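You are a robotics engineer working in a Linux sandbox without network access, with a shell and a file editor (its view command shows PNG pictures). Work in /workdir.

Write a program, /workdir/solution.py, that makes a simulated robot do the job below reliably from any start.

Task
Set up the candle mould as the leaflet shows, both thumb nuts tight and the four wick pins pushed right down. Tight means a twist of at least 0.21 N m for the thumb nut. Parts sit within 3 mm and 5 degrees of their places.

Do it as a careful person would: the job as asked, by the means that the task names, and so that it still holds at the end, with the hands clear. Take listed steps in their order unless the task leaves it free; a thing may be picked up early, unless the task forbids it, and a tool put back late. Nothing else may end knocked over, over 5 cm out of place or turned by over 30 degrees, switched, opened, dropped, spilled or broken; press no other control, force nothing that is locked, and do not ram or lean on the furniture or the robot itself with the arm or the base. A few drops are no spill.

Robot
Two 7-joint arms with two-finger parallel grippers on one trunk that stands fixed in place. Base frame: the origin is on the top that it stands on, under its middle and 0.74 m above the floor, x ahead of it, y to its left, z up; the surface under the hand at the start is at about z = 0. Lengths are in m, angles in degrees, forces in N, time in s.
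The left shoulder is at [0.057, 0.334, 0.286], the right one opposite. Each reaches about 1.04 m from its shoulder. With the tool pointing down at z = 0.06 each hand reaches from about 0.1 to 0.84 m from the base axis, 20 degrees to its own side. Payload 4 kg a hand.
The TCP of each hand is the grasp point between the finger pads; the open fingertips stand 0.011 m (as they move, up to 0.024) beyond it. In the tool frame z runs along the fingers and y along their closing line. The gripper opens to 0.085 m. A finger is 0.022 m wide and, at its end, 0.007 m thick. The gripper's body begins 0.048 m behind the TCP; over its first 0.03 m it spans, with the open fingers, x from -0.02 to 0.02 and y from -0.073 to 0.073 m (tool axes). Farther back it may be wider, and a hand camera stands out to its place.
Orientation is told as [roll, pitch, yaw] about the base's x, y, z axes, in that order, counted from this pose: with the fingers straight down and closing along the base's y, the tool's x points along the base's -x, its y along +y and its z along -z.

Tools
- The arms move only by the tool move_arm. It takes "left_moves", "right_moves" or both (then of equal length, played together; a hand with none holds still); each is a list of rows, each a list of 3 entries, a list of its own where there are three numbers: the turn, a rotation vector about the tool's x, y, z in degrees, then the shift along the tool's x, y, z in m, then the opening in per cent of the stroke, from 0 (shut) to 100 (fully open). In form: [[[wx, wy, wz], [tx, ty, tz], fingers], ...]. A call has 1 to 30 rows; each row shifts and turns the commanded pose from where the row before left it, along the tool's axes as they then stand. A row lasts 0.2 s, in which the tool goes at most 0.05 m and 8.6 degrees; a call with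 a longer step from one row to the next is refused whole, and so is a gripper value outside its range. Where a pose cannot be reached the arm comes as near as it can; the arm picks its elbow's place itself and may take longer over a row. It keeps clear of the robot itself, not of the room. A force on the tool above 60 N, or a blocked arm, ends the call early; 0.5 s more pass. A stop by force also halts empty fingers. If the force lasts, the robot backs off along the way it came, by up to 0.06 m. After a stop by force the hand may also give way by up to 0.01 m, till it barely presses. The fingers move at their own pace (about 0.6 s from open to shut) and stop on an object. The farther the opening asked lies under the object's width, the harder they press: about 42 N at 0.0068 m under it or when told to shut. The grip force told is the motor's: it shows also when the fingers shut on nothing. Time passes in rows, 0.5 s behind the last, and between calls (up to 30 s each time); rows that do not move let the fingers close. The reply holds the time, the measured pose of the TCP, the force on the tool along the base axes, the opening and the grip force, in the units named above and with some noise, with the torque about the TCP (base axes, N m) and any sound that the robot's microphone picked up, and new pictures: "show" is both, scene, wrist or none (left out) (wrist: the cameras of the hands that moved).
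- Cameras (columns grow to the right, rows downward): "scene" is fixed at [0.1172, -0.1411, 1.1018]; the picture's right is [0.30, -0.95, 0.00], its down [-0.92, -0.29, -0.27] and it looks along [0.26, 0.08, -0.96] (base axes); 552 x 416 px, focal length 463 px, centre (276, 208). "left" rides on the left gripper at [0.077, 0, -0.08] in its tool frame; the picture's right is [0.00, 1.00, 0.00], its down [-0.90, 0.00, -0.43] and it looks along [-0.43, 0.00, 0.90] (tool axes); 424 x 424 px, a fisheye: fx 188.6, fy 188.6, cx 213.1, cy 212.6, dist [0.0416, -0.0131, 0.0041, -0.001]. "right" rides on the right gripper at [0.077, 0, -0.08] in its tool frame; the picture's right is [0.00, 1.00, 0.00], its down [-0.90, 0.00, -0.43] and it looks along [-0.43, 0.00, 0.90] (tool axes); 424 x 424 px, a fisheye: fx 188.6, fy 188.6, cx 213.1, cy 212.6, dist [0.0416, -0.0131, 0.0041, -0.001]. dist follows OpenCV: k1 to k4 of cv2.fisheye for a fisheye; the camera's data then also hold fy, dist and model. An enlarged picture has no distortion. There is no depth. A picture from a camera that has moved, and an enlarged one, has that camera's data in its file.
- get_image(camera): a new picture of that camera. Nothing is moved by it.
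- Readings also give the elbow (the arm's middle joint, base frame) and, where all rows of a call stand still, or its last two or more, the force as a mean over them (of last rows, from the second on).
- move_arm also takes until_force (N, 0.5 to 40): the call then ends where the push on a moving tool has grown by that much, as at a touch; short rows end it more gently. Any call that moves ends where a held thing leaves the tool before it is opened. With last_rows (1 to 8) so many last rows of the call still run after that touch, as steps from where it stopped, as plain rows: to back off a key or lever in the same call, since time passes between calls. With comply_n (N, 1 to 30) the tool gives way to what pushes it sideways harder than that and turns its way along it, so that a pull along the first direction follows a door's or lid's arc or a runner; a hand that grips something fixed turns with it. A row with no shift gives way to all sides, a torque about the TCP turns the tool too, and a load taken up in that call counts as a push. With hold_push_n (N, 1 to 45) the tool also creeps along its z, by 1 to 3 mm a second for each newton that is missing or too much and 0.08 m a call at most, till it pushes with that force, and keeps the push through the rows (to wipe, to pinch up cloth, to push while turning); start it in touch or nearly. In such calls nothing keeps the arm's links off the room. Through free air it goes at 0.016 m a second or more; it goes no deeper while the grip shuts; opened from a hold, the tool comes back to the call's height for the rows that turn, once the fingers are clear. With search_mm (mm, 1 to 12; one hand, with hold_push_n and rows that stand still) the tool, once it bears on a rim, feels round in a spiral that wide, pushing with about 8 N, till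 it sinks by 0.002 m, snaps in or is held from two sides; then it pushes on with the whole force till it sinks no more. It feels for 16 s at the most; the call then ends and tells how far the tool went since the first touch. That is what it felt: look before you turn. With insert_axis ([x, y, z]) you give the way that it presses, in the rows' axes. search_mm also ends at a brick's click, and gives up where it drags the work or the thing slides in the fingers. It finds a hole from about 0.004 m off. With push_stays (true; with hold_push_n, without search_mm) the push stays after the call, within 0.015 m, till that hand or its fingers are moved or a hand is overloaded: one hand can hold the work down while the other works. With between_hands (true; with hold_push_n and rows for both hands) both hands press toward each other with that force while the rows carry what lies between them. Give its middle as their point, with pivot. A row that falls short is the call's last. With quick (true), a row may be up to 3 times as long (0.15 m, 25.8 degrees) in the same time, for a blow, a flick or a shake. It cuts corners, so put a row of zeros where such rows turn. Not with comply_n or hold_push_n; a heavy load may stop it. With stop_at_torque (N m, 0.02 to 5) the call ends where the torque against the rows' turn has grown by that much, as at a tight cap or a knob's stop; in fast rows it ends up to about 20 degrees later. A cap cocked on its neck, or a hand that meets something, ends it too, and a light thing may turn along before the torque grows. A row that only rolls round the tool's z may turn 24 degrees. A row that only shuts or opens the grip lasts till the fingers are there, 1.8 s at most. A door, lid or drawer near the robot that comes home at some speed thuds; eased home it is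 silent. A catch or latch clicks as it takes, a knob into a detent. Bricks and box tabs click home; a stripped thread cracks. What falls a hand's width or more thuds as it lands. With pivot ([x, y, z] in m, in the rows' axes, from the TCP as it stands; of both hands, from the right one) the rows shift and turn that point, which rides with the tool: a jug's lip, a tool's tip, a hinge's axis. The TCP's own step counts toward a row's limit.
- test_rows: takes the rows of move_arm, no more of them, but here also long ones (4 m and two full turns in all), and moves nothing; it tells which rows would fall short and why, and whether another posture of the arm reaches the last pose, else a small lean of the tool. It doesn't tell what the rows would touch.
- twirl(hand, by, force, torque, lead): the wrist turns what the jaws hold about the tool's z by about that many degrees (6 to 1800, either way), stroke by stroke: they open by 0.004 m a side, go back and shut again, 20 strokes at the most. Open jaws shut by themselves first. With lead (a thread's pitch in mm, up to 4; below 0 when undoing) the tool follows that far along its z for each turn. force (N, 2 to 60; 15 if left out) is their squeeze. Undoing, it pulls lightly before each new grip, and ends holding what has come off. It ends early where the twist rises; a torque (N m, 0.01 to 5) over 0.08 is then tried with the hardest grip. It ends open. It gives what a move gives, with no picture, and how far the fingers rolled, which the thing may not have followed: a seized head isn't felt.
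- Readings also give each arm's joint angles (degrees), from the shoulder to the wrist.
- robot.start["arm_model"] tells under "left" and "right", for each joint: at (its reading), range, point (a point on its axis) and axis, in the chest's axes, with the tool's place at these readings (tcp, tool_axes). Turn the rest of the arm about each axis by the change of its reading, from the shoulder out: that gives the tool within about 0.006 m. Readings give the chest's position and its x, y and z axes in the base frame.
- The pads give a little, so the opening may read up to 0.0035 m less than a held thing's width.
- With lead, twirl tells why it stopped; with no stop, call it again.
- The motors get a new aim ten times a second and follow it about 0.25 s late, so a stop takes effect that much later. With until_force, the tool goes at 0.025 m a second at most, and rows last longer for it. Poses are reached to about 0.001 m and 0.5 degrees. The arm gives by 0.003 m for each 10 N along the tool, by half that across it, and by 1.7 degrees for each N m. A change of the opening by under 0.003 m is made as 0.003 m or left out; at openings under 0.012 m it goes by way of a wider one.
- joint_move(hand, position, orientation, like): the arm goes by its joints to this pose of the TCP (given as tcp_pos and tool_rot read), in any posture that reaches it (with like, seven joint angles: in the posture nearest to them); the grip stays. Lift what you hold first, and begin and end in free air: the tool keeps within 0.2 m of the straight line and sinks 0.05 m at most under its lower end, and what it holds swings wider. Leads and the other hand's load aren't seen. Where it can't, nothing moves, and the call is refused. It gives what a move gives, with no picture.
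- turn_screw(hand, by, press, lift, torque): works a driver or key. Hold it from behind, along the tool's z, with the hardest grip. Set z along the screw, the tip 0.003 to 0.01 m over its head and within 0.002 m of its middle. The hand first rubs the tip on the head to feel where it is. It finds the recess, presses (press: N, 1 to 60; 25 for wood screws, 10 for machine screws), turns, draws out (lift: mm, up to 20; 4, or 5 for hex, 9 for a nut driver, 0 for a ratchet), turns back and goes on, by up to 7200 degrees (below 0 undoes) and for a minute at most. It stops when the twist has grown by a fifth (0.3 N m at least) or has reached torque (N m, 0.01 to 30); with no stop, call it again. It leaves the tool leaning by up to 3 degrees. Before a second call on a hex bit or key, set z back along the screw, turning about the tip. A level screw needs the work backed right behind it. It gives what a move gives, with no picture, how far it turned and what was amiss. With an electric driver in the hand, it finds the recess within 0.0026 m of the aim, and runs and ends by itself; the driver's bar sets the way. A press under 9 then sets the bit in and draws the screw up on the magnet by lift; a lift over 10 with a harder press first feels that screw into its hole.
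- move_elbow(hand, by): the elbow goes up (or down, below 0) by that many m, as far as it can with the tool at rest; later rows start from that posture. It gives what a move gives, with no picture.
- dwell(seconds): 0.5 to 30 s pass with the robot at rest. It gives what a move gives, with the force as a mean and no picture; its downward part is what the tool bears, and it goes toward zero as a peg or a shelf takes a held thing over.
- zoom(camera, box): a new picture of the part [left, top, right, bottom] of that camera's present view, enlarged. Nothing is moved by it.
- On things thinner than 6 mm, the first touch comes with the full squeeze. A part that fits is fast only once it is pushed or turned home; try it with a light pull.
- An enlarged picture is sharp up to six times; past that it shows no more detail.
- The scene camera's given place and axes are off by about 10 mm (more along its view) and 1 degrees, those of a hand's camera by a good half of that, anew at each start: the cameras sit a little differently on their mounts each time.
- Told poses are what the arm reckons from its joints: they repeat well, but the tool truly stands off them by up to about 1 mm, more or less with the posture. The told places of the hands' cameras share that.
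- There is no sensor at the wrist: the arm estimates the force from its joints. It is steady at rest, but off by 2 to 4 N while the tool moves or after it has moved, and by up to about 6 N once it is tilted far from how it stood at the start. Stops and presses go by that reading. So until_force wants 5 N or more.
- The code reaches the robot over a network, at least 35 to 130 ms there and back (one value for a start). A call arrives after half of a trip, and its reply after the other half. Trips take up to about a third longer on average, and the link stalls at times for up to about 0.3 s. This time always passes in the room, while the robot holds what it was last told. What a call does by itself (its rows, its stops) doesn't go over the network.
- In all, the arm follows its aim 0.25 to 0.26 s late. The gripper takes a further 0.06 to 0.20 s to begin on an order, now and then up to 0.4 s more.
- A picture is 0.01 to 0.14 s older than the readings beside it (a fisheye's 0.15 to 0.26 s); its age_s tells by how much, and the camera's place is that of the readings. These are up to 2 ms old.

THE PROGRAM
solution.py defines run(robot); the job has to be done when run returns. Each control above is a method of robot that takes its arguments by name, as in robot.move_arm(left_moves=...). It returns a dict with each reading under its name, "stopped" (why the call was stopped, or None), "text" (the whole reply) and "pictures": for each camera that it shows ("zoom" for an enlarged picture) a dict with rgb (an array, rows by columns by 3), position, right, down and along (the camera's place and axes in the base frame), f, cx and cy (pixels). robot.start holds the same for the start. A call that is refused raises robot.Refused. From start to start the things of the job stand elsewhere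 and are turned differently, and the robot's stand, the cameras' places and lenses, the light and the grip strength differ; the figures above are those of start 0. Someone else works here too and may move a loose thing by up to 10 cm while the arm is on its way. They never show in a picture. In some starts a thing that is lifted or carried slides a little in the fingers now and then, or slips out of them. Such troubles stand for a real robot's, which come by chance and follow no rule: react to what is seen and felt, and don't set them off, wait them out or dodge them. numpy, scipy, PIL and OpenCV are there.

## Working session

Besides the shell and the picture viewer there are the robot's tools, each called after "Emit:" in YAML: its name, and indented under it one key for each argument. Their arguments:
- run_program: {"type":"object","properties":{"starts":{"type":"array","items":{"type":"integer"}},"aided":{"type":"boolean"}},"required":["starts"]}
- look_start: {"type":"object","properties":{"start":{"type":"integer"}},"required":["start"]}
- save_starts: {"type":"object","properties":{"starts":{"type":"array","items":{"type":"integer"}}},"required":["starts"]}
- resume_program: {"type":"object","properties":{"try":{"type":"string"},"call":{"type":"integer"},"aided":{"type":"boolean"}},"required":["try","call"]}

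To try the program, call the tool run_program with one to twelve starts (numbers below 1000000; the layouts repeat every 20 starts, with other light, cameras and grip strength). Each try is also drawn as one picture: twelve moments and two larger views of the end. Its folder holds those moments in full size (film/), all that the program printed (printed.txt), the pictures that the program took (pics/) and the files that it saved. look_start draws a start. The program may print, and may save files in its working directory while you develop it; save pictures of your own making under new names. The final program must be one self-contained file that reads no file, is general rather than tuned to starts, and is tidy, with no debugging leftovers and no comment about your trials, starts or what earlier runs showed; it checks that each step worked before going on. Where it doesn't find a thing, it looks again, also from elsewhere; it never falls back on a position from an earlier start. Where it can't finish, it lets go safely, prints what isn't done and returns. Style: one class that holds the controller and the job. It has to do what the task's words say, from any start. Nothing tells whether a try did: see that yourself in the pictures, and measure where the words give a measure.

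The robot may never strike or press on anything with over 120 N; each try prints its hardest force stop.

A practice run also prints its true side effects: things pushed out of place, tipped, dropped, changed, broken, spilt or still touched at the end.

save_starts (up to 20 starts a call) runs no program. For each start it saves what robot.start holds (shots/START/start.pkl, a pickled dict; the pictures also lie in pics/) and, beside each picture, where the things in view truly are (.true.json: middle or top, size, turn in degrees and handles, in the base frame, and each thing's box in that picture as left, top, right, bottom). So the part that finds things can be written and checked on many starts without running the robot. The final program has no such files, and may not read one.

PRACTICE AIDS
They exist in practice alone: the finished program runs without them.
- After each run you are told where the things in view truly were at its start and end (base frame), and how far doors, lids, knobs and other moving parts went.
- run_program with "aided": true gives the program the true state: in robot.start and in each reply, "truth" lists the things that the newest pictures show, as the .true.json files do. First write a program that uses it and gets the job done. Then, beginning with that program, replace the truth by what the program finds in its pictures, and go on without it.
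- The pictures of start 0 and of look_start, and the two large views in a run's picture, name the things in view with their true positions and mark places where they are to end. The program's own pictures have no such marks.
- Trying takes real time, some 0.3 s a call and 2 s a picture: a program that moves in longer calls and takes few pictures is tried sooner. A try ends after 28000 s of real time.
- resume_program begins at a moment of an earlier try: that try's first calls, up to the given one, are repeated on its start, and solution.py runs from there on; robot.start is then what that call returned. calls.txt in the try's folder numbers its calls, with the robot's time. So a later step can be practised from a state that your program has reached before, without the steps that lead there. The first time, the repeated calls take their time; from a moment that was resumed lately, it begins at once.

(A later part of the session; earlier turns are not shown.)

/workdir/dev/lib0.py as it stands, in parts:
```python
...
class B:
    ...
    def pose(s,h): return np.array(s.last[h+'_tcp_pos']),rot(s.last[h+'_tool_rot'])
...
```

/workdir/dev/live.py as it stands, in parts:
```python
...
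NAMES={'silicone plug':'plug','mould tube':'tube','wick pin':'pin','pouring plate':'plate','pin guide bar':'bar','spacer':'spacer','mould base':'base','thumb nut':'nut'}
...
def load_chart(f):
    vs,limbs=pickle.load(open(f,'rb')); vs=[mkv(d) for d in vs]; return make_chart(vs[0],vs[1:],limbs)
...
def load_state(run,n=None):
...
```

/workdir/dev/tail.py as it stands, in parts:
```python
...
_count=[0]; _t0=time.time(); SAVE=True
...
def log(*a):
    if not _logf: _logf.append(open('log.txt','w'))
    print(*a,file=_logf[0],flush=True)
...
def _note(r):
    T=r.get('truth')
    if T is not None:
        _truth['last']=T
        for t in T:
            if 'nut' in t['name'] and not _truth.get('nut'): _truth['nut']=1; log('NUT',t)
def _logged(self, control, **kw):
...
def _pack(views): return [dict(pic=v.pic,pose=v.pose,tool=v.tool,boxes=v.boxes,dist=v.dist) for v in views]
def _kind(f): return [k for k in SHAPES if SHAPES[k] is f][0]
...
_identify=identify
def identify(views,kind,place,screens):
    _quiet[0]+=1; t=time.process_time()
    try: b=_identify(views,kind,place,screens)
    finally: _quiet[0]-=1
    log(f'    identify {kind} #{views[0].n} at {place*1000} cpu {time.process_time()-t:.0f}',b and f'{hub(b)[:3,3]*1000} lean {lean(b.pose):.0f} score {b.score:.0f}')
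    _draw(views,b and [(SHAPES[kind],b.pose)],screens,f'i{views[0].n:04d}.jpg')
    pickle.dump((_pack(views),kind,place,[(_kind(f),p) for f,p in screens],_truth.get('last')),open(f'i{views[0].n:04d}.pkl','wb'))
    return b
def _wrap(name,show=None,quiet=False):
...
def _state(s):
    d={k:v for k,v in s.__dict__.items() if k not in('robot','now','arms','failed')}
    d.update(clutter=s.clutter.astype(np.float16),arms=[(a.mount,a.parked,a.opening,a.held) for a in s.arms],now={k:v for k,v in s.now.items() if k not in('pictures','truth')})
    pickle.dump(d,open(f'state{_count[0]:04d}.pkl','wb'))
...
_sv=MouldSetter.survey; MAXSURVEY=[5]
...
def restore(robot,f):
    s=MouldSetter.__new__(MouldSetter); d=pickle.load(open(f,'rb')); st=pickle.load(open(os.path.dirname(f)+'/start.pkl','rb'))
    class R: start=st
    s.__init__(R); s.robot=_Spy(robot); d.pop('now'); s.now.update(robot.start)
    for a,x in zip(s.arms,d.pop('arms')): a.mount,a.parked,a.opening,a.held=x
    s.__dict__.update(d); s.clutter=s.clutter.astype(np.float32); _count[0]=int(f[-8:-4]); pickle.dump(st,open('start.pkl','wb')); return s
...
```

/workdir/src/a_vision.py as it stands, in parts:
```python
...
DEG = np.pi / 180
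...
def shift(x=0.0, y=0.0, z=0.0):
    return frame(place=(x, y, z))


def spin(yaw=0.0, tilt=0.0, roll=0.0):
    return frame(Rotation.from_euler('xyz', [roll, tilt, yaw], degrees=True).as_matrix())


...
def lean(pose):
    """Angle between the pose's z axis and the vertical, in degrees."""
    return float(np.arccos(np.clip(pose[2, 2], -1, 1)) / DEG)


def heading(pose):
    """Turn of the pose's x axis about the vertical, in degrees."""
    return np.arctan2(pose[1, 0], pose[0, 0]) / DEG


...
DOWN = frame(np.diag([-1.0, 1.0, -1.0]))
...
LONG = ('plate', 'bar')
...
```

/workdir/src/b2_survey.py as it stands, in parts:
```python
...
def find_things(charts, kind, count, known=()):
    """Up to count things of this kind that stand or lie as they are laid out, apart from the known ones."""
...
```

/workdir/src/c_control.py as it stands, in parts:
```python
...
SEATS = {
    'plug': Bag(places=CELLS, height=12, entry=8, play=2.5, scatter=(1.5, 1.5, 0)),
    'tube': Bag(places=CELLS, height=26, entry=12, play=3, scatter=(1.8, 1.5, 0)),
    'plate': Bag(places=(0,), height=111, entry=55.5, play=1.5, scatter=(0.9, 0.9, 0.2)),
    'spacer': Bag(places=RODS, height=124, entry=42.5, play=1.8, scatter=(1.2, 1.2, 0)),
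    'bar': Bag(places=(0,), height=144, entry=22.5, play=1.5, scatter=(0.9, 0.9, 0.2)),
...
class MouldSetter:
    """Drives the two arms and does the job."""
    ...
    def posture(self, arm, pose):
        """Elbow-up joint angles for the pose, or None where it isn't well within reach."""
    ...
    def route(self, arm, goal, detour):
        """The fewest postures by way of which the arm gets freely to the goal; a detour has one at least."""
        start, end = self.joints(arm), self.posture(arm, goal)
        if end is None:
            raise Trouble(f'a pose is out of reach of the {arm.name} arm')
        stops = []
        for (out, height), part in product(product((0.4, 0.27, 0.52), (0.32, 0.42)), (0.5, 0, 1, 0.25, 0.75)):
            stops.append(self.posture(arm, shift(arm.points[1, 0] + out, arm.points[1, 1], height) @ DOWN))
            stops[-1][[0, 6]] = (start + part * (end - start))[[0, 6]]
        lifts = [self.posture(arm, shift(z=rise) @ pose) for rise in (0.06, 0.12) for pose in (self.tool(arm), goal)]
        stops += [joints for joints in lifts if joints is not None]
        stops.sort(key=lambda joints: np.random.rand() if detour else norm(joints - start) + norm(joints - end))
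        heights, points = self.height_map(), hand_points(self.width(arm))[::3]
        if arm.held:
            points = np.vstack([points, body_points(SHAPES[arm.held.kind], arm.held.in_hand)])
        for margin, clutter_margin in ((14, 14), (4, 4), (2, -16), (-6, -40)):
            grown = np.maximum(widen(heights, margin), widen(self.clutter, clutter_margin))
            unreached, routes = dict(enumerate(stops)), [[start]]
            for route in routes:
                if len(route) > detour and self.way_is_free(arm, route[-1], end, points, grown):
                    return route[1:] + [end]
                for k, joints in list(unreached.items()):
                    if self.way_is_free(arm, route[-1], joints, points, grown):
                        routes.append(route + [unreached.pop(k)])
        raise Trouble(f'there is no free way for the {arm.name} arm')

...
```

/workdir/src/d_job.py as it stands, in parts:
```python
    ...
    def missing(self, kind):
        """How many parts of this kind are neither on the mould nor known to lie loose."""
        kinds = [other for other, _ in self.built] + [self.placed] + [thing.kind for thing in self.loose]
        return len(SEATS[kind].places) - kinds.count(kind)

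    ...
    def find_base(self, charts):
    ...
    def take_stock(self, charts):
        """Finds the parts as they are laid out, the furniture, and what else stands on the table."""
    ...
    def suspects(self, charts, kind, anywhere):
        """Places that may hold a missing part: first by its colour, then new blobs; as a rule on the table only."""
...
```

```bash
cd /workdir && cat dev/tail.py dev/x_drop.py dev/x_fast.py dev/t20.py dev/mock.py dev/live.py dev/t21.py dev/stats.py dev/mont.py
```

```text
# ---- development only
import pickle, time, traceback, sys, os
_count=[0]; _t0=time.time(); SAVE=True
_logf=[]
def log(*a):
    if not _logf: _logf.append(open('log.txt','w'))
    print(*a,file=_logf[0],flush=True)
np.set_printoptions(precision=1,suppress=True,linewidth=200)
def P(p): return f"{p[:3,3]*1000}{twist(p)/DEG}"
_call=MouldSetter.call; _truth={}
def _note(r):
    T=r.get('truth')
    if T is not None:
        _truth['last']=T
        for t in T:
            if 'nut' in t['name'] and not _truth.get('nut'): _truth['nut']=1; log('NUT',t)
def _logged(self, control, **kw):
    try: r=_call(self,control,**kw)
    except Exception as e: log('      REFUSED',control,str(e)[:300]); raise
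    _count[0]+=1; _note(r)
    a=kw.get('hand') or ('left' if 'left_moves' in kw else 'right' if 'right_moves' in kw else None)
    if a:
        extra=[l for l in r['text'].split('\n') if not l.startswith(('left','right','chest','time_s','stopped','truth'))]
        opts=' '.join(f'{k[:5]}={v}' for k,v in kw.items() if k not in('left_moves','right_moves','hand','position','orientation','like'))
        log(f"      #{_count[0]} t{r['time_s']:.0f} {control[:5]} {a[0]} {opts} {np.array(r[a+'_tcp_pos'])*1000} {np.array(r[a+'_tool_rot'])} F{np.array(r[a+'_force'])} T{np.round(np.array(r[a+'_wrist_torque'])*100).astype(int)} w{r[a+'_width']*1000:.1f} g{r[a+'_gripper_force']:.0f}",(r['stopped'] or '').replace('the force on the tool changed by as much as was asked','TOUCH').split('; the commanded')[0][:130],*[e[:400] for e in extra])
    return r
MouldSetter.call=_logged
class _Spy:
    def __init__(s,r): s._r=r
    def __getattr__(s,k):
        f=getattr(s._r,k)
        if k not in('zoom','get_image'): return f
        def g(**kw):
            r=f(**kw); _count[0]+=1; _note(r)
            for p in r['pictures'].values(): _truth['pic']=p
            return r
        return g
_view=MouldSetter.view
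def _v(self,*a,**k):
    v=_view(self,*a,**k); v.n=_count[0]; v.pic=_truth['pic']; return v
MouldSetter.view=_v
_chart=MouldSetter.chart; _mc=make_chart; _raw=[]
def make_chart(whole,tiles,limbs):
    _raw.append(([dict(pic=v.pic,pose=v.pose,tool=v.tool,boxes=v.boxes,dist=v.dist) for v in [whole]+tiles],limbs))
    if SAVE: pickle.dump(_raw[-1],open(f'chart{_count[0]:04d}.pkl','wb'))
    _raw.clear(); return _mc(whole,tiles,limbs)
_measure=measure; _quiet=[0]
def _pack(views): return [dict(pic=v.pic,pose=v.pose,tool=v.tool,boxes=v.boxes,dist=v.dist) for v in views]
def _kind(f): return [k for k in SHAPES if SHAPES[k] is f][0]
def _draw(views,parts,screens,name):
    ims=[]
    for v in views:
        im=((v.rgb[:,:,::-1]/255.)**.7*255).astype(np.uint8).copy()
        s=parts and sight(v,parts,parts[0][1],screens)
        if s and len(s.points):
            uv,n,_=edge_pixels(s,np.eye(4)); off,w=find_edges(v,uv,n,2.)
            for u,o,ww in zip(uv,off,w): cv2.circle(im,tuple(int(a) for a in u*16),8,(0,255,0) if ww>0 and abs(o)<1.3 else (0,0,255),-1,cv2.LINE_AA,4)
        ims.append(im)
    cv2.imwrite(name,np.hstack(ims))
def measure(views,parts,pivot,sigmas,spans=None,screens=()):
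    r=_measure(views,parts,pivot,sigmas,spans,screens)
    if not _quiet[0]:
        who=sys._getframe(1).f_code.co_name
        log(f"    fit {who} {_kind(parts[0][0])} #{views[0].n} {P(inv(pivot)@r.pose)} m{r.match:.2f} n{r.count}")
        if SAVE and _truth.get('drawn')!=views[0].n:
            _truth['drawn']=views[0].n
            _draw(views,[(f,r.pose@p) for f,p in parts],screens,f'f{views[0].n:04d}.jpg')
            if r.match<.7 or who=='inspect': pickle.dump((_pack(views),[(_kind(f),p) for f,p in parts],pivot,r.pose,[(_kind(f),p) for f,p in screens]),open(f'f{views[0].n:04d}.pkl','wb'))
    return r
_identify=identify
def identify(views,kind,place,screens):
    _quiet[0]+=1; t=time.process_time()
    try: b=_identify(views,kind,place,screens)
    finally: _quiet[0]-=1
    log(f'    identify {kind} #{views[0].n} at {place*1000} cpu {time.process_time()-t:.0f}',b and f'{hub(b)[:3,3]*1000} lean {lean(b.pose):.0f} score {b.score:.0f}')
    _draw(views,b and [(SHAPES[kind],b.pose)],screens,f'i{views[0].n:04d}.jpg')
    pickle.dump((_pack(views),kind,place,[(_kind(f),p) for f,p in screens],_truth.get('last')),open(f'i{views[0].n:04d}.pkl','wb'))
    return b
def _wrap(name,show=None,quiet=False):
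    f=getattr(MouldSetter,name)
    def g(self,*a,**k):
        t=time.process_time(); _quiet[0]+=quiet
        try: r=f(self,*a,**k)
        except Exception as e: log(f'!! {name}: {type(e).__name__} {e}'); raise
        finally: _quiet[0]-=quiet
        if show:
            try: log(f'  {name} {time.process_time()-t:.0f}s',show(self,r,*a))
            except Exception: log(traceback.format_exc())
        return r
    setattr(MouldSetter,name,g)
def _state(s):
    d={k:v for k,v in s.__dict__.items() if k not in('robot','now','arms','failed')}
    d.update(clutter=s.clutter.astype(np.float16),arms=[(a.mount,a.parked,a.opening,a.held) for a in s.arms],now={k:v for k,v in s.now.items() if k not in('pictures','truth')})
    pickle.dump(d,open(f'state{_count[0]:04d}.pkl','wb'))
def _plan(p): return p and f"{p.arm.name} cost {p.cost:.1f} pick {p.pick.cost:.1f} put {p.put.cost:.1f} w{p.hold.width} tilt {p.tilt} {p.thing.kind} at {p.thing.pose[:3,3]*1000} lean {lean(p.thing.pose):.0f}"+(f" SPOT {p.spot[:2,3]*1000} lean {lean(p.spot):.0f}" if p.spot is not None else '')
def _things(s): return ' '.join(f"{t.kind[:3]}{hub(t)[:2,3]*1000}{getattr(t,'evidence',0):.2f}"+'*'*t.examined for t in s.loose)
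_wrap('take_stock',lambda s,r,c,b:f"{len(c)} charts {r} base {s.base is not None and P(s.base)} "+_things(s))
_wrap('first_look',lambda s,r:P(s.bench))
_wrap('calibrate',lambda s,r,a:f'{r} {P(a.mount)}')
_wrap('choose',lambda s,r,*a:_plan(r))
for _n in ('fetch','aim','press','tighten','take','go_over','set_down','survey','locate_base'): _wrap(_n)
_wrap('look_ahead',lambda s,r:'')
_wrap('twirl',lambda s,r,a,by:f'{by} {r}')
_wrap('inspect',lambda s,r,a,k,seat:f'{k} {r is not None and P(inv(s.base@seat)@r)}')
_wrap('lower',lambda s,r,a,goal,d:a.held.kind+P(inv(goal)@s.tool(a)@a.held.in_hand))
_wrap('line_up',lambda s,r,a,goal,d:f'{a.held.kind} {s.offsets(a,goal).ravel()}')
_wrap('engage',lambda s,r,a,seat:f'{a.held.kind} nudge {P(inv(s.base@seat)@r)} at {s.offsets(a,r).ravel()}')
_wrap('find_base',lambda s,r,c:f'{r} {s.base is not None and P(s.base)}')
_wrap('install',lambda s,r,k,x:(_state(s),f'=========== {k} {x} done at call {_count[0]}, t {s.now["time_s"]:.0f}, real {time.time()-_t0:.0f} cpu {time.process_time():.0f}')[1])
def _hush(f):
    def g(*a,**k):
        _quiet[0]+=1
        try: return f(*a,**k)
        finally: _quiet[0]-=1
    return g
confirm=_hush(confirm); find_furniture=_hush(find_furniture)
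_sv=MouldSetter.survey; MAXSURVEY=[5]
def _survey(s,*a):
    _truth['sv']=_truth.get('sv',0)+1
    if _truth['sv']>MAXSURVEY[0]: raise RuntimeError('too many surveys')
    r=_sv(s,*a); _state(s); return r
MouldSetter.survey=_survey
def restore(robot,f):
    s=MouldSetter.__new__(MouldSetter); d=pickle.load(open(f,'rb')); st=pickle.load(open(os.path.dirname(f)+'/start.pkl','rb'))
    class R: start=st
    s.__init__(R); s.robot=_Spy(robot); d.pop('now'); s.now.update(robot.start)
    for a,x in zip(s.arms,d.pop('arms')): a.mount,a.parked,a.opening,a.held=x
    s.__dict__.update(d); s.clutter=s.clutter.astype(np.float32); _count[0]=int(f[-8:-4]); pickle.dump(st,open('start.pkl','wb')); return s
def job(s): s.work()
def run(robot):
    pickle.dump({k:v for k,v in robot.start.items()},open('start.pkl','wb'))
    s=MouldSetter(_Spy(robot))
    try: job(s)
    except Exception: log(traceback.format_exc()); print(traceback.format_exc()[-400:])
    import resource
    print('built',len(s.built),'MB',resource.getrusage(resource.RUSAGE_SELF).ru_maxrss//1024); _state(s)
START=int(os.getcwd().split('start')[-1])
DROPS={136:{'plug':(1,4),'tube':(2,)},138:{'plug':(2,),'spacer':(1,),'nut':(1,),'pin':(2,)},149:{'plug':(1,3),'pin':(1,)},146:{'tube':(1,),'spacer':(2,),'nut':(2,),'bar':(2,)}}.get(START,{})
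if DROPS: MouldSetter.tighten=lambda s,a,seat: None; MAXSURVEY[0]=9
_fetch=MouldSetter.fetch; _n={}; _rng=np.random.default_rng(START)
def _drop(s,plan):
    _fetch(s,plan); k=plan.thing.kind; _n[k]=_n.get(k,0)+1; a=plan.arm
    if _n[k] in DROPS.get(k,()):
        j0=s.joints(a); j1=plan.put.joints
        for f in (.5,.35,.2,0):
            p=s.forward(a,j0+(j1-j0)*f)[0]
            if abs(apply(inv(s.base),p[:3,3])[1])>.14 and s.posture(a,p) is not None: break
        if f: s.travel(a,p)
        way=s.tool(a)[:3,:3].T@unit((s.forward(a,j0+(j1-j0)*(f+.05))[0][:3,3]-p[:3,3])*(1,1,0))*.015
        s.call('move_arm',**{a.name+'_moves':[[[0,0,0],way.tolist(),0 if i<1 else min(100,(a.held.width+12)/.85)] for i in range(4)]}); a.opening=a.held.width+12
        s.call('dwell',seconds=3); log('DROPPED',k,s.tool(a)[:3,3]*1000)
        a.held,s.lost_at,s.looked_at=None,s.tool(a),[]
        r=s.robot.get_image(camera='scene'); log('TRUTH',[(t['name'],t.get('centre'),t.get('foot_top_z')) for t in r['truth'] if k in t['name']])
        raise Trouble('dropped on purpose')
MouldSetter.fetch=_drop
if START in (133,134):
    _t=MouldSetter.tighten
    def _t2(s,a,seat):
        _t(s,a,seat)
        if len(s.built)==13:
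            for q in (.55,.7,.9,1.2,1.6,2.2):
                s.call('twirl',hand=a.name,by=120,force=20,torque=q,lead=1.25); a.opening=s.width(a); log('   TORQUE',q,s.now['text'][-400:].replace('\n',' | '))
    MouldSetter.tighten=_t2
MouldSetter.tighten=lambda s,a,seat: None
# offline survey + plan on recorded charts: python dev/t20.py run...
exec(open('/workdir/dev/live.py').read())
def survey(run):
    d0=f'/workdir/runs/{run}/'; st=pickle.load(open(d0+'start.pkl','rb'))
    class R: start=st
    s=MouldSetter(R); first=int(sorted(glob.glob(d0+'state*'))[0][-8:-4])
    fs=[f for f in sorted(glob.glob(d0+'chart*')) if int(f[-8:-4])<=first]
    C=[load_chart(f) for f in fs[:2]]
    for kind, behind in (('bar', 0.0), ('base', 0.1)):
        t=find_things(C, kind, 1, [], [])
        if t: thing=t[0]; s.bench = shift(*thing.pose[:2, 3]) @ spin(heading(thing.pose) % 180 - 90) @ shift(behind); s.wall = s.bench @ shift(x=0.17); break
    ok=False
    for f in fs[2:]:
        C.append(load_chart(f))
        if len(C)>=4 and s.find_base(C) and s.take_stock(C,[]): ok=True; break
    s.fixtures=widen(s.clutter,6)>0
    T=[Bag(kind=NAMES[t['name']],pose=shift(*t['centre'])) for t in st['truth'] if t['name'] in NAMES]
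    err=' '.join(f"{t.kind[:3]}{min([apart(t.pose,u.pose) for u in T if u.kind==t.kind]+[.999])*1000:.0f}" for t in s.loose)
    print(run,len(C),len(fs),ok,'wall',round(heading(s.wall),1),'leaflet',s.leaflet is not None and round(heading(s.leaflet),1),err,flush=True)
    return s
def cached(run):
    f=f'/tmp/sv_{run}.pkl'
    if not os.path.exists(f):
        s=survey(run); pickle.dump({k:v for k,v in s.__dict__.items() if k not in('robot',)},open(f,'wb'))
    s=MouldSetter.__new__(MouldSetter); s.__dict__.update(pickle.load(open(f,'rb'))); return s
def tag(p): return f" {'T'*(p.spot is not None)}{p.arm.name[0]}{p.cost:.0f}"+(f"/{p.tilt}" if p.tilt else '')+(f"{p.thing.kind}{hub(p.thing)[:2,3]*1000}" if p.cost>14 or p.spot is not None else '')
def simulate(s,first=0):
    J={a.name:s.posture(a,s.home(a)) for a in s.arms}; s.joints=lambda a:J[a.name]; out=['']
    s.width=lambda a:a.opening
    def go(a,pose):
        o=s.arms[a is s.arms[0]]
        if not o.parked:
            aside = frame(s.bench[:3, :3]) @ shift(y=0.26 * o.side) @ spin(180); g=at_height(shift(*o.points[1]) @ aside @ DOWN, 0.42)
            go1(o,g); o.parked=True
        go1(a,pose); a.parked=False
    def go1(a,pose):
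        s.tool=lambda a:s.forward(a,J[a.name])[0]
        try: r=s.route(a,pose); out[0]+='+'*(len(r)-1)
        except Trouble as e: out[0]+=' NOWAY'
        j=s.posture(a,pose)
        if j is not None: J[a.name]=j
    def fetch(p):
        out[0]+=tag(p); a=p.arm; a.opening=p.hold.width+12; go(a,s.hover(p.pick.tool)); J[a.name]=p.pick.joints
        t=p.thing; t.in_hand=inv(p.grasp); a.held=t; a.plan=p; a.opening=p.hold.width; s.loose=[x for x in s.loose if x is not t]
    def set_down(a,spot):
        t=a.held; tool=s.holding(a,spot); go(a,s.hover(tool,tool[2,3]-underside(t.kind,spot))); t.pose=spot; a.held=None; s.loose.append(t)
    s.fetch=fetch; s.set_down=set_down; last=None
    for kind,x in STEPS[first:]:
        if kind!=last: out[0]+=' | '+kind[:3]; last=kind
        if (kind,x)==('tube',CELLS[0]): out[0]+='('; s.look_ahead(); out[0]+=')'
        try:
            a=s.take(kind,s.base@seat_pose(kind,x)); go(a,a.plan.put.above); a.held=None
        except Trouble as e:
            out[0]+=f' NONE({e})'
            for t in [t for t in s.loose if t.kind==kind][:1]: out[0]+=f'{t.pose[:2,3]*1000}'; s.loose=[u for u in s.loose if u is not t]
        s.built.append((kind,x))
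    return out[0]
if __name__=='__main__':
    for run in sys.argv[1:]:
        s=cached(run); t=time.process_time(); print(run[-3:],simulate(s),f'{time.process_time()-t:.0f}s',flush=True)
# kinematic mock: exercises the job's code paths (no vision). python dev/mock.py run seed p_fail
exec(open('/workdir/dev/t20.py').read().split("if __name__")[0])
import copy,collections
run,seed,PF=sys.argv[1],int(sys.argv[2]),float(sys.argv[3]); rng=np.random.default_rng(seed)
s=cached(run); world=copy.deepcopy(s.loose); cnt=collections.Counter()
class Robot:
    class Refused(Exception): pass
    def set(r,a,pose,joints=None):
        r.pose[a.name]=pose; j=joints if joints is not None else s.posture(a,pose)
        out={a.name+'_tcp_pos':pose[:3,3].tolist(),a.name+'_tool_rot':Rotation.from_matrix((pose@DOWN)[:3,:3]).as_euler('xyz',degrees=True).tolist(),'stopped':None,'text':''}
        if j is not None: out[a.name+'_joint angles']=np.degrees(j).tolist()
        return out
    def slip(r,a,out):
        if a.held and rng.random()<PF/3:
            t=a.held; out['stopped']='the held thing left the tool'; out[a.name+'_width']=0.
            rests=lying_poses(t.kind,37)[:6]+[np.eye(4)]*3+[upside_down(t.kind)]*3*(t.kind in('plug','nut')) if t.kind not in LONG else [spin(80)]
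            if t.kind=='pin': rests=rests[:6]
            spots=s.open_spots(t.kind,[rests[rng.integers(len(rests))]],(s.tool(a),),()); p=spots[rng.integers(4)]
            print('SLIP',t.kind,p[:2,3]*1000,lean(p)); fallen.append(Bag(kind=t.kind,pose=p,examined=True))
        return out
    def move_arm(r,**k):
        a=s.arms['right_moves' in k]; pose=s.tool(a); rows=k[a.name+'_moves']; assert 0<len(rows)<=30
        for w,t,f in rows:
            assert norm(w)<8.6 and norm(t)<=.05 and 0<=f<=100,(w,t,f); pose=pose@frame(turn(np.radians(w)),t)
        if s.placed and a.held and 'until_force' in k and rng.random()<PF*2: pose=shift(z=.008)@pose
        if 'hold_push_n' in k: pose=at_height(pose,.197)
        out=r.set(a,pose); w=f*.85
        if f==0: w=a.held.width if a.held else sys._getframe(4).f_locals['hold'].width if sys._getframe(4).f_code.co_name=='close_in' else 0
        out[a.name+'_width']=w*MM; return out
    def joint_move(r,hand,position,orientation,like):
        a=s.arms[hand=='right']; ro,p,y=orientation
        return r.slip(a,r.set(a,shift(*position)@spin(y,p,ro)@DOWN,np.radians(like)))
    def dwell(r,seconds): return dict(stopped=None)
    def twirl(r,hand,by,**k):
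        r.n=getattr(r,'n',0)+1
        return {'stopped':None,'text':'rose to the torque asked for'*(r.n%4!=1),'fingers rolled':3 if r.n%4==0 else 300,hand+'_width':.044}
fallen=[]; R=Robot(); R.pose={}; s.robot=R
for a in s.arms: s.now.update(R.set(a,s.home(a)))
def measure(views,parts,pivot,sigmas,spans=None,screens=()):
    who=sys._getframe(1).f_code.co_name; cnt[who]+=1; assert len(sigmas)==6
    if who=='inspect' and parts[0][0] is SHAPES['nut']: pivot=shift(z=-.006)@pivot
    return Bag(pose=pivot,match=.1 if rng.random()<PF/3 else .9,count=200)
def view(a,box=None):
    assert box is None or (min(box)>=0 and max(box)<=424),box
s.view=view
def survey(charts=()):
    cnt['survey']+=1
    for a in s.arms:
        if not a.held: s.fingers(a,85); s.travel(a,s.home(a))
    if not s.busy_arm():
        for t in list(fallen):
            if s.missing(t.kind): s.loose.append(t); fallen.remove(t)
        for k in SEATS:
            if s.missing(k): print('  re-add',k); s.loose.append(copy.deepcopy(next(t for t in world if t.kind==k and all(apart(t.pose,u.pose)>.01 for u in s.loose))))
s.survey=survey; s.first_look=lambda:()
ch=s.choose
def choose(*a):
    t=time.process_time(); p=ch(*a); print(tag(p),f'lean {lean(p.thing.pose):.0f}'*(lean(p.thing.pose)>5),f'[{time.process_time()-t:.0f}s]'*(time.process_time()-t>10),end='',flush=True); return p
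s.choose=choose
for n in ('install',):
    def g(*a,f=getattr(s,n)):
        try: return f(*a)
        except Trouble as e: print('\n!!',a,e); raise
    setattr(s,n,g)
s.work(); print('\nbuilt',len(s.built),dict(cnt))
import os,pickle,glob,time,sys
exec(''.join(open('/workdir/src/'+f).read() for f in sorted(os.listdir('/workdir/src'))))
np.set_printoptions(precision=1,suppress=True,linewidth=200)
NAMES={'silicone plug':'plug','mould tube':'tube','wick pin':'pin','pouring plate':'plate','pin guide bar':'bar','spacer':'spacer','mould base':'base','thumb nut':'nut'}
def P(p): return f"{p[:3,3]*1000}{twist(p)/DEG}"
def mkv(d):
    v=make_view(d['pic'],d['pose']); v.tool=d['tool']; v.boxes=d['boxes']; v.dist=d['dist']; return v
def load_chart(f):
    vs,limbs=pickle.load(open(f,'rb')); vs=[mkv(d) for d in vs]; return make_chart(vs[0],vs[1:],limbs)
def chart_pic(ch):
    l=ch.colours
    return np.uint8(np.clip(np.dstack([l['light']+2*l['blue'],l['light']+l['yellow'],l['light']+2*l['red']+l['yellow']])*90+128,0,255)*(0.3+0.7*ch.seen[...,None]))[::-1,::-1]
def load_state(run,n=None):
    d0=f'/workdir/runs/{run}/'; fs=sorted(glob.glob(d0+'state*.pkl')); f=fs[-1] if n is None else d0+f'state{n:04d}.pkl'
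    d=pickle.load(open(f,'rb')); st=pickle.load(open(d0+'start.pkl','rb'))
    class R: start=st
    s=MouldSetter(R)
    old='placed' not in d
    for a,x in zip(s.arms,d.pop('arms')):
        a.parked,a.opening,a.held=x[1:4]
        if not old: a.mount=x[0]
    s.now.update(d.pop('now',{}))
    for t in d['loose']: t.examined=getattr(t,'examined',False)
    s.__dict__.update(d); s.clutter=s.clutter.astype(np.float32); return s
def map_pic(s,x0=-.05,x1=.75,y0=-.65,y1=.65):
    im=cv2.applyColorMap(np.uint8(np.clip(s.height_map()/0.3,0,1)**.5*255),cv2.COLORMAP_BONE)
    c=s.clutter>0; im[c,2]=np.uint8(np.clip(100+s.clutter[c]/.29*155,0,255)); im[c,0]//=2
    (r0,c0),(r1,c1)=map_cells(np.array([[x0,y0,0],[x1,y1,0]]))
    return im[r0:r1,c0:c1][::-1,::-1]
def crop(im,x0=-.05,x1=.75,y0=-.65,y1=.65):
    (r0,c0),(r1,c1)=map_cells(np.array([[x0,y0,0],[x1,y1,0]])); return im[::-1,::-1][r0:r1,c0:c1][::-1,::-1]
exec(open('/workdir/dev/live.py').read())
vs,kind,place,screens,T=pickle.load(open(sys.argv[1],'rb')); views=[mkv(d) for d in vs]; screens=[(SHAPES[k],p) for k,p in screens]
print(place,[(t['centre'],t['foot_top_z']) for t in T if kind in t['name']],views[0].rgb.shape,views[0].f,views[0].noise)
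out=[]
for rest in lying_poses(kind,15):
    pivot = hub(Bag(kind=kind, pose=rest)); parts, yaw = [(SHAPES[kind], inv(pivot) @ rest)], 8
    found = Bag(pose=shift(*place[:2], pivot[2, 3]))
    for spans in ((14,14, 0, 0, 0, yaw), None): found = measure(views, parts, found.pose, (9, 9, 0.3, 0.1, 0.1, yaw + 0.01), spans, screens)
    out.append((found.count,round(found.match,2),round(lean(rest)),round(heading(rest)),P(found.pose)))
for o in sorted(out)[::-1][:5]: print(o)
import re,sys,glob,collections,numpy as np
M=collections.defaultdict(list); E=collections.defaultdict(list); L=collections.defaultdict(list); big=[]
num=r'-?\d+\.?\d*'
for f in sorted(sum((glob.glob(p+'/log.txt') for p in sys.argv[1:]),[])):
    n=0; last=None
    for l in open(f):
        m=re.match(r'\s+fit (\w+) (\w+) #(\d+) \[(.*?)\]\[(.*?)\] m(\S+) n(\d+)',l)
        if m:
            v=np.array((m[4]+' '+m[5]).split(),float)
            if (m[1],m[3])!=last: M[m[1],m[2]].append([float(m[6]),int(m[7]),*v])
            last=(m[1],m[3])
            if m[1]=='look_in_hand' and float(m[6])>.6 and (abs(v[:3]).max()>2.5 or abs(v[4])>3): big.append((f[8:17],m[2],m[3],v.tolist()))
        if 'line_up' in l and '!!' not in l: n+=1
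        m=re.match(r'\s+engage \S+ (\w+)',l)
        if m: E[m[1]].append(n); n=0
        m=re.match(r'\s+lower \S+ (\w+)\[(.*?)\]',l)
        if m: L[m[1]].append(float(m[2].split()[2]))
np.set_printoptions(precision=2,suppress=True,linewidth=200)
for k,v in sorted(M.items()):
    v=np.array(v); print(k,len(v),'m',np.percentile(v[:,0],[0,10,50]),'n',np.percentile(v[:,1],[0,50]),'mean',v[:,2:].mean(0).round(1),'sd',v[:,2:].std(0).round(1))
for k in E: print(k,dict(collections.Counter(E[k])),'height',np.percentile(L[k],[0,10,50,90,100]) if L[k] else '')
for b in big[:25]: print(b)
import sys,cv2,numpy as np
def mont(files,out,cols=3,size=600,label=True):
    ims=[]
    for f in files:
        im=cv2.imread(f) if isinstance(f,str) else f
        s=size/max(im.shape[:2]); im=cv2.resize(im,None,fx=s,fy=s,interpolation=cv2.INTER_CUBIC if s>1 else cv2.INTER_AREA)
        c=np.zeros((size,size,3),np.uint8); c[:min(size,im.shape[0]),:min(size,im.shape[1])]=im[:size,:size]
        if label and isinstance(f,str): cv2.putText(c,f.split('/')[-1][:-4],(4,16),0,0.5,(0,255,0),1)
        ims.append(c)
    while len(ims)%cols: ims.append(np.zeros_like(ims[0]))
    cv2.imwrite(out,np.vstack([np.hstack(ims[i:i+cols]) for i in range(0,len(ims),cols)]))
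if __name__=='__main__':
    mont(sys.argv[3:],'/workdir/v/a.png',int(sys.argv[1]),int(sys.argv[2]))
```

```bash
cd /workdir && python - <<'EOF'
import re
t=open('dev/tail.py').read()
# spy logs all robot calls
old=t[t.index("def _logged("):t.index("_view=MouldSetter.view")]
new='''def _logcall(control,kw,r):
    a=kw.get('hand') or ('left' if 'left_moves' in kw else 'right' if 'right_moves' in kw else None)
    if a:
        extra=[l for l in r['text'].split('\\n') if not l.startswith(('left','right','chest','time_s','stopped','truth'))]
        opts=' '.join(f'{k[:5]}={v}' for k,v in kw.items() if k not in('left_moves','right_moves','hand','position','orientation','like'))
        log(f"      #{_count[0]} t{r['time_s']:.0f} {control[:5]} {a[0]} {opts} {np.array(r[a+'_tcp_pos'])*1000} {np.array(r[a+'_tool_rot'])} F{np.array(r[a+'_force'])} T{np.round(np.array(r[a+'_wrist_torque'])*100).astype(int)} w{r[a+'_width']*1000:.1f} g{r[a+'_gripper_force']:.0f}",(r['stopped'] or '').replace('the force on the tool changed by as much as was asked','TOUCH').split('; the commanded')[0][:130],*[e[:400] for e in extra])
class _Spy:
    def __init__(s,r): s._r=r
    def __getattr__(s,k):
        f=getattr(s._r,k)
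        if k in('start','Refused'): return f
        def g(**kw):
            if time.time()-_t0>MAXREAL[0]: raise SystemExit('real time is up')
            try: r=f(**kw)
            except Exception as e: log('      REFUSED',k,str(e)[:300]); raise
            _count[0]+=1; _note(r); _logcall(k,kw,r)
            if k in('zoom','get_image'):
                for p in r['pictures'].values(): _truth['pic']=p
            return r
        return g
MAXREAL=[9000]
'''
t=t.replace(old,new).replace("_call=MouldSetter.call; _truth={}","_truth={}")
t=t.replace("def identify(views,kind,place,screens):","def identify(views,kind,place,floor,screens):").replace("_identify(views,kind,place,screens)","_identify(views,kind,place,floor,screens)")
t=t.replace("at {place*1000} cpu","at {place*1000} floor {floor*1000:.0f} cpu").replace("lean {lean(b.pose):.0f} score {b.score:.0f}","lean {lean(b.pose):.0f} askew {b.askew} m{b.match:.2f} n{b.count}")
t=t.replace("pickle.dump((_pack(views),kind,place,[(_kind(f),p) for f,p in screens],_truth.get('last'))","pickle.dump((_pack(views),kind,place,[(_kind(f),p) for f,p in screens],_truth.get('last'),floor)")
t=t.replace("except Exception as e: log(f'!! {name}: {type(e).__name__} {e}'); raise","except Exception as e:\n            log(f'!! {name}: {type(e).__name__} {e}' if type(e) is RuntimeError else traceback.format_exc()); raise")
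t=t.replace("'*'*t.examined","'*'*t.askew")
t=t.replace("""lambda s,r,c,b:f"{len(c)} charts {r} base""","""lambda s,r,c:f"{len(c)} charts base""")
t=t.replace("for _n in ('fetch','aim','press','tighten','take','go_over','set_down','survey','locate_base'): _wrap(_n)","for _n in ('fetch','aim','press','tighten','take','go_over','set_down','survey','locate_base','persist','travel','withdraw'): _wrap(_n)\n_wrap('seek',lambda s,r,k,near:f'{k} {near[:3,3]*1000} missing {k!=\"base\" and s.missing(k)}')\n_wrap('suspects',lambda s,r,c,k,a:f'{k} {a} '+' '.join(str(np.rint(p[:2]*1000).astype(int)) for p in r[:10]))")
t=t.replace("_wrap('twirl',lambda s,r,a,by:f'{by} {r}')","_wrap('twirl',lambda s,r,a,*b:f'{b} {r}')")
old=t[t.index("_sv=MouldSetter.survey"):t.index("def restore(")]
new='''_sv=MouldSetter.survey
def _survey(s,*a):
    r=_sv(s,*a); _state(s); return r
MouldSetter.survey=_survey
_sk=MouldSetter.seek; MAXSEEK=[6]
def _seek(s,*a):
    _truth['sk']=_truth.get('sk',0)+1; _state(s); log('  SEEK',a[0],a[1][:3,3]*1000)
    if _truth['sk']>MAXSEEK[0]: raise SystemExit('too many seeks')
    return _sk(s,*a)
MouldSetter.seek=_seek
'''
t=t.replace(old,new)
t=t.replace("    except Exception: log(traceback.format_exc()); print","    except BaseException: log(traceback.format_exc()); print")
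open('dev/tail.py','w').write(t)

t=open('dev/live.py').read()
t=t.replace("t.examined=getattr(t,'examined',False)","t.askew=getattr(t,'askew',False)")
open('dev/live.py','w').write(t)

t=open('dev/t20.py').read()
old=t[t.index("    C=[load_chart(f) for f in fs[:2]]"):t.index("    T=[Bag(kind=NAMES")]
new='''    C=[load_chart(f) for f in fs[:2]]
    for kind, behind in (('bar', 0.0), ('base', 0.1)):
        t=find_things(C, kind, 1)
        if t: thing=t[0]; s.bench = shift(*thing.pose[:2, 3]) @ spin(heading(thing.pose) % 180 - 90) @ shift(behind); s.wall = s.bench @ shift(x=0.17); break
    ok=False
    for f in fs[2:]:
        C.append(load_chart(f))
        if len(C)>=4 and (s.base is not None or s.find_base(C)):
            s.take_stock(C); miss=[k for k in SEATS if s.missing(k)]
            if not miss: ok=True; break
            if len(C)>4: print('  missing',miss,[(k,[np.rint(p[:2]*1000).astype(int).tolist() for p in s.suspects(C,k,True)[:5]]) for k in miss if k not in LONG])
'''
t=t.replace(old,new).replace("s.route(a,pose)","s.route(a,pose,False)")
t=t.replace("'leaflet',s.leaflet is not None and round(heading(s.leaflet),1)","'leaflet',s.leaflet is not None and (round(heading(s.leaflet),1),s.leaflet[:2,3]*1000)")
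open('dev/t20.py','w').write(t)
EOF
rm -f /tmp/sv_*.pkl; ls runs | tr '\n' ' '; for r in runs/017* runs/018*; do echo $r $(ls $r/chart* | wc -l) $(ls $r/state* | head -1); done
```

```text
002_start0 003_start0 004_start0 005_start14 005_start3 006_start14 007_start14 008_start14 009_start14 010_start13 010_start19 010_start7 010_start9 011_start20 011_start21 011_start24 011_start29 011_start34 011_start35 011_start36 011_start37 011_start38 011_start39 012_start100 012_start101 012_start113 013_start100 013_start101 013_start113 014_start113 015_start113 016_start106 016_start110 016_start111 016_start118 017_start120 017_start121 017_start122 017_start123 017_start124 017_start125 017_start126 017_start127 017_start128 017_start129 017_start130 017_start131 018_start132 018_start133 018_start134 018_start135 018_start136 018_start138 018_start139 018_start146 018_start149 runs/017_start120 4 runs/017_start120/state0062.pkl
runs/017_start121 4 runs/017_start121/state0062.pkl
runs/017_start122 4 runs/017_start122/state0062.pkl
runs/017_start123 18 runs/017_start123/state0062.pkl
runs/017_start124 16 runs/017_start124/state0062.pkl
runs/017_start125 23 runs/017_start125/state0062.pkl
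runs/017_start126 18 runs/017_start126/state0072.pkl
runs/017_start127 4
runs/017_start128 10 runs/017_start128/state0082.pkl
runs/017_start129 4
runs/017_start130 4
runs/017_start131 4 runs/017_start131/state0062.pkl
runs/018_start132 20 runs/018_start132/state0062.pkl
runs/018_start133 17 runs/018_start133/state0063.pkl
runs/018_start134 4 runs/018_start134/state0063.pkl
runs/018_start135 11 runs/018_start135/state0063.pkl
runs/018_start136 41 runs/018_start136/state0082.pkl
runs/018_start138 22 runs/018_start138/state0062.pkl
runs/018_start139 26 runs/018_start139/state0085.pkl
runs/018_start146 37 runs/018_start146/state0072.pkl
runs/018_start149 30 runs/018_start149/state0083.pklls: cannot access 'runs/017_start127/state*': No such file or directory
ls: cannot access 'runs/017_start129/state*': No such file or directory
ls: cannot access 'runs/017_start130/state*': No such file or directory
```

```bash
cd /workdir && export OMP_NUM_THREADS=1 OPENBLAS_NUM_THREADS=1; (python dev/t20.py 018_start132 018_start139 018_start149 017_start120 > /tmp/o1.txt 2>&1 &  python dev/t20.py 018_start146 018_start136 018_start138 018_start133 > /tmp/o2.txt 2>&1; wait); cat /tmp/o1.txt /tmp/o2.txt
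```

```text
018_start132 4 4 True wall 0.4 leaflet (np.float64(2.0), array([ 523.2, -178.4])) pla2 bar2 pin2 pin3 pin2 pin3 tub1 tub2 tub2 tub3 plu4 plu4 plu2 plu2 nut999 nut999 spa2 spa85
Traceback (most recent call last):
  File "/workdir/dev/t20.py", line 62, in <module>
    s=cached(run); t=time.process_time(); print(run[-3:],simulate(s),f'{time.process_time()-t:.0f}s',flush=True)
                                                         ~~~~~~~~^^^
  File "/workdir/dev/t20.py", line 54, in simulate
    a=s.take(kind,s.base@seat_pose(kind,x)); go(a,a.plan.put.above); a.held=None
  File "<string>", line 1583, in take
  File "<string>", line 1590, in carry_out
  File "/workdir/dev/t20.py", line 45, in fetch
    out[0]+=tag(p); a=p.arm; a.opening=p.hold.width+12; go(a,s.hover(p.pick.tool)); J[a.name]=p.pick.joints
                                                        ~~^^^^^^^^^^^^^^^^^^^^^^^^
  File "/workdir/dev/t20.py", line 36, in go
    go1(o,g); o.parked=True
    ~~~^^^^^
  File "/workdir/dev/t20.py", line 40, in go1
    try: r=s.route(a,pose,False); out[0]+='+'*(len(r)-1)
           ~~~~~~~^^^^^^^^^^^^^^
  File "<string>", line 983, in route
TypeError: 'NoneType' object does not support item assignment
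018_start146 5 5 True wall 0.1 leaflet (np.float64(-0.1), array([533.6, 105.2])) pla2 bar1 pin0 pin0 pin0 pin1 tub6 tub1 tub4 tub3 plu2 plu0 nut999 nut999 spa83 spa1 plu1 plu3
Traceback (most recent call last):
  File "/workdir/dev/t20.py", line 62, in <module>
    s=cached(run); t=time.process_time(); print(run[-3:],simulate(s),f'{time.process_time()-t:.0f}s',flush=True)
                                                         ~~~~~~~~^^^
  File "/workdir/dev/t20.py", line 54, in simulate
    a=s.take(kind,s.base@seat_pose(kind,x)); go(a,a.plan.put.above); a.held=None
  File "<string>", line 1583, in take
  File "<string>", line 1590, in carry_out
  File "/workdir/dev/t20.py", line 45, in fetch
    out[0]+=tag(p); a=p.arm; a.opening=p.hold.width+12; go(a,s.hover(p.pick.tool)); J[a.name]=p.pick.joints
                                                        ~~^^^^^^^^^^^^^^^^^^^^^^^^
  File "/workdir/dev/t20.py", line 36, in go
    go1(o,g); o.parked=True
    ~~~^^^^^
  File "/workdir/dev/t20.py", line 40, in go1
    try: r=s.route(a,pose,False); out[0]+='+'*(len(r)-1)
           ~~~~~~~^^^^^^^^^^^^^^
  File "<string>", line 983, in route
TypeError: 'NoneType' object does not support item assignment
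```

```bash
cd /workdir && cat > /tmp/a.py <<'EOF'
exec(open('/workdir/dev/live.py').read())
s=load_state('018_start134',63)
for arm in s.arms:
    print(arm.limits/DEG, arm.points[1])
    for yaw in (0,90*arm.side,-90*arm.side,180):
      print(yaw,[ (None if j is None else np.round(j/DEG).astype(int).tolist()) for out,height in product((0.4, 0.27, 0.52), (0.32, 0.42)) for j in [s.posture(arm, shift(arm.points[1, 0] + out, arm.points[1, 1], height) @ spin(yaw)@ DOWN)]])
EOF
python /tmp/a.py
```

```text
[[-175.  175.]
 [-126.  126.]
 [-175.  175.]
 [   2.  145.]
 [-175.  175.]
 [-117.  117.]
 [-175.  175.]] [0.1 0.3 0.3]
0 [None, None, None, None, None, None]
90 [[-1, 13, 0, 89, 0, 78, 91], [-1, 12, 0, 72, 0, 96, 91], [-1, -5, 0, 108, 0, 76, 91], [-1, -6, 0, 91, 0, 95, 91], [-1, 30, 0, 64, 0, 86, 91], [-1, 31, 0, 43, 0, 106, 91]]
-90 [[-1, 13, 0, 89, 0, 78, -89], [-1, 12, 0, 72, 0, 96, -89], [-1, -5, 0, 108, 0, 76, -89], [-1, -6, 0, 91, 0, 95, -89], [-1, 30, 0, 64, 0, 86, -89], [-1, 31, 0, 43, 0, 106, -89]]
180 [[-1, 13, 0, 89, 0, 78, 1], [-1, 12, 0, 72, 0, 96, 1], [-1, -5, 0, 108, 0, 76, 1], [-1, -6, 0, 91, 0, 95, 1], [-1, 30, 0, 64, 0, 86, 1], [-1, 31, 0, 43, 0, 106, 1]]
[[-175.  175.]
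 [-126.  126.]
 [-175.  175.]
 [   2.  145.]
 [-175.  175.]
 [-117.  117.]
 [-175.  175.]] [ 0.1 -0.3  0.3]
0 [None, None, None, None, None, None]
-90 [[-1, 12, 0, 90, 0, 78, 91], [-1, 11, 0, 73, 0, 96, 91], [-1, -5, 0, 109, 0, 76, 91], [-1, -6, 0, 92, 0, 95, 91], [-1, 29, 0, 66, 0, 85, 91], [-1, 30, 0, 45, 0, 105, 91]]
90 [[-1, 12, 0, 90, 0, 78, -89], [-1, 11, 0, 73, 0, 96, -89], [-1, -5, 0, 109, 0, 76, -89], [-1, -6, 0, 92, 0, 95, -89], [-1, 29, 0, 66, 0, 85, -89], [-1, 30, 0, 45, 0, 105, -89]]
180 [[-1, 12, 0, 90, 0, 78, 1], [-1, 11, 0, 73, 0, 96, 1], [-1, -5, 0, 109, 0, 76, 1], [-1, -6, 0, 92, 0, 95, 1], [-1, 29, 0, 66, 0, 85, 1], [-1, 30, 0, 45, 0, 105, 1]]
```

```bash
cd /workdir && python - <<'EOF'
t=open('src/c_control.py').read()
t=t.replace("stops.append(self.posture(arm, shift(arm.points[1, 0] + out, arm.points[1, 1], height) @ DOWN))","stops.append(self.posture(arm, shift(arm.points[1, 0] + out, arm.points[1, 1], height) @ spin(180) @ DOWN))")
open('src/c_control.py','w').write(t)
EOF
export OMP_NUM_THREADS=1 OPENBLAS_NUM_THREADS=1; (python dev/t20.py 018_start132 018_start139 018_start149 017_start120 > /tmp/o1.txt 2>&1 &  python dev/t20.py 018_start146 018_start136 018_start138 018_start133 > /tmp/o2.txt 2>&1; wait); cat /tmp/o1.txt /tmp/o2.txt
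```

```text
132  | plu l5 l0 l1 r7 | tub() r0 r0 r1 l1 | pla l6/-10 | spa r1 l5/-15 | bar l1 | nut l1 Tl9/15nut[ 298.  -328.5] l0 | pin r1 r0 r1 r1 36s
  missing ['pin'] [('pin', [[643, -303], [589, -248], [615, -276], [560, -220], [606, -272]])]
  missing ['pin'] [('pin', [[643, -303], [589, -248], [615, -276], [560, -220], [670, -332]])]
018_start139 6 6 False wall 44.7 leaflet (np.float64(41.5), array([514.3, -60.8])) pla2 bar0 pin1 pin1 tub2 tub1 tub1 tub0 plu0 plu1 plu1 plu2 nut999 nut999 spa273 spa1 pin2
139  | plu l5 l0 l0 l5 | tub( Tl10bar[442.3 -53.1]+ Tl12/15spacer[ 263.  -120.2]) l0 l1 l1++ l2 | pla r3 NOWAY | spa r0 l2 NOWAY | bar l0+ | nut r1 NOWAY r1 | pin r0 r0 r1 NONE(no pin is to be seen) 49s
  missing ['plate'] []
018_start149 6 6 True wall 0.2 leaflet (np.float64(3.3), array([529. , 336.5])) bar0 pin1 pin0 pin1 pin0 tub0 tub1 tub6 tub3 plu2 plu2 plu1 plu1 nut999 nut999 spa1 spa429 pla2
149  | plu l6 l1 l0 Tl22/-45plug[170.2 418.6] l5 | tub() l1 l1 l1 l4/15 | pla l4/-10 | spa l1 l13/-45 | bar l1 | nut l1 Tr8nut[265.1 227.4] l2 | pin l0 l0 l0 l1 48s
017_start120 4 4 True wall -0.9 leaflet (np.float64(-0.5), array([ 549.9, -113.9])) pla1 bar1 pin2 pin0 pin1 pin2 tub3 tub2 tub1 tub3 plu0 plu1 plu5 plu2 nut999 nut999 spa1 spa268
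120  | plu r5 r0 l1+ Tr22/15plug[235.3 355.9] l13 | tub( Tl17spacer[303.6  34.2]) l0 l0 l0 l0 | pla l2 | spa l1 l3/-15 | bar l5 | nut l0 l1 | pin r1 r0 r1 r1 44s
146  | plu l6 r5+ Tr9/15plug[273.7 339.2] r0 Tl10/-15tube[223.9 405.6] Tl18/-30plug[143.7 386.4] l6 | tub() l0 l1 l1 r2 | pla r4 | spa l2 l4/15 | bar l1 | nut l1 Tl9/-15nut[372.1 -63.4] l0 | pin l1 r2+ r0 r4/-15 59s
  missing ['tube'] [('tube', [[230, 270], [366, 310], [490, 292], [240, 96], [240, 44]])]
018_start136 6 6 True wall 0.2 leaflet (np.float64(2.6), array([536.7,  17. ])) pla1 bar2 pin0 pin1 pin0 pin1 tub2 tub1 tub2 plu1 plu1 plu2 plu2 nut999 nut999 spa1 spa131 tub1
136  | plu l5 r2 Tr9/15plug[271.1 362.9] r0 Tl23/-15plug[631.8 284.5] l12 | tub( Tr20/-15spacer[ 430.6 -423.1]+) r1 l1 l0 r5/-15 | pla r5 | spa r0 r1 | bar r0 | nut l2 Tl10/-15nut[ 385.9 -194.7] l0 | pin r1 r0 r1 r1 73s
018_start138 4 4 True wall 0.2 leaflet (np.float64(-0.1), array([531.6,  92.4])) pla2 bar0 pin1 pin0 pin1 pin1 tub1 tub2 tub1 tub0 plu1 plu1 plu1 plu5 nut999 nut999 spa170 spa1
138  | plu l5 l1 l1 Tr16/-15plug[150.2 284.4] l6 | tub() l1 l1 r5/15 l7/-30 | pla l4 | spa r2+ l4 | bar l0 | nut l0 l4 | pin l1 r2+ r0 r1 37s
018_start133 4 4 True wall 0.4 leaflet (np.float64(1.1), array([512.7, 112. ])) pla1 bar1 pin1 pin1 pin2 pin2 tub1 tub2 tub2 tub2 plu2 plu1 plu5 plu4 nut999 nut999 spa1 spa367
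133  | plu l5 l1 l1 Tr16/15plug[187.2 349.9] l6+ | tub( Tl9bar[469.9  52.7]) l1 l1 l1 l4/15 | pla l1 | spa l0 r2 | bar l2 | nut l0 l4 | pin r1 r0 r0 r1 35s
```

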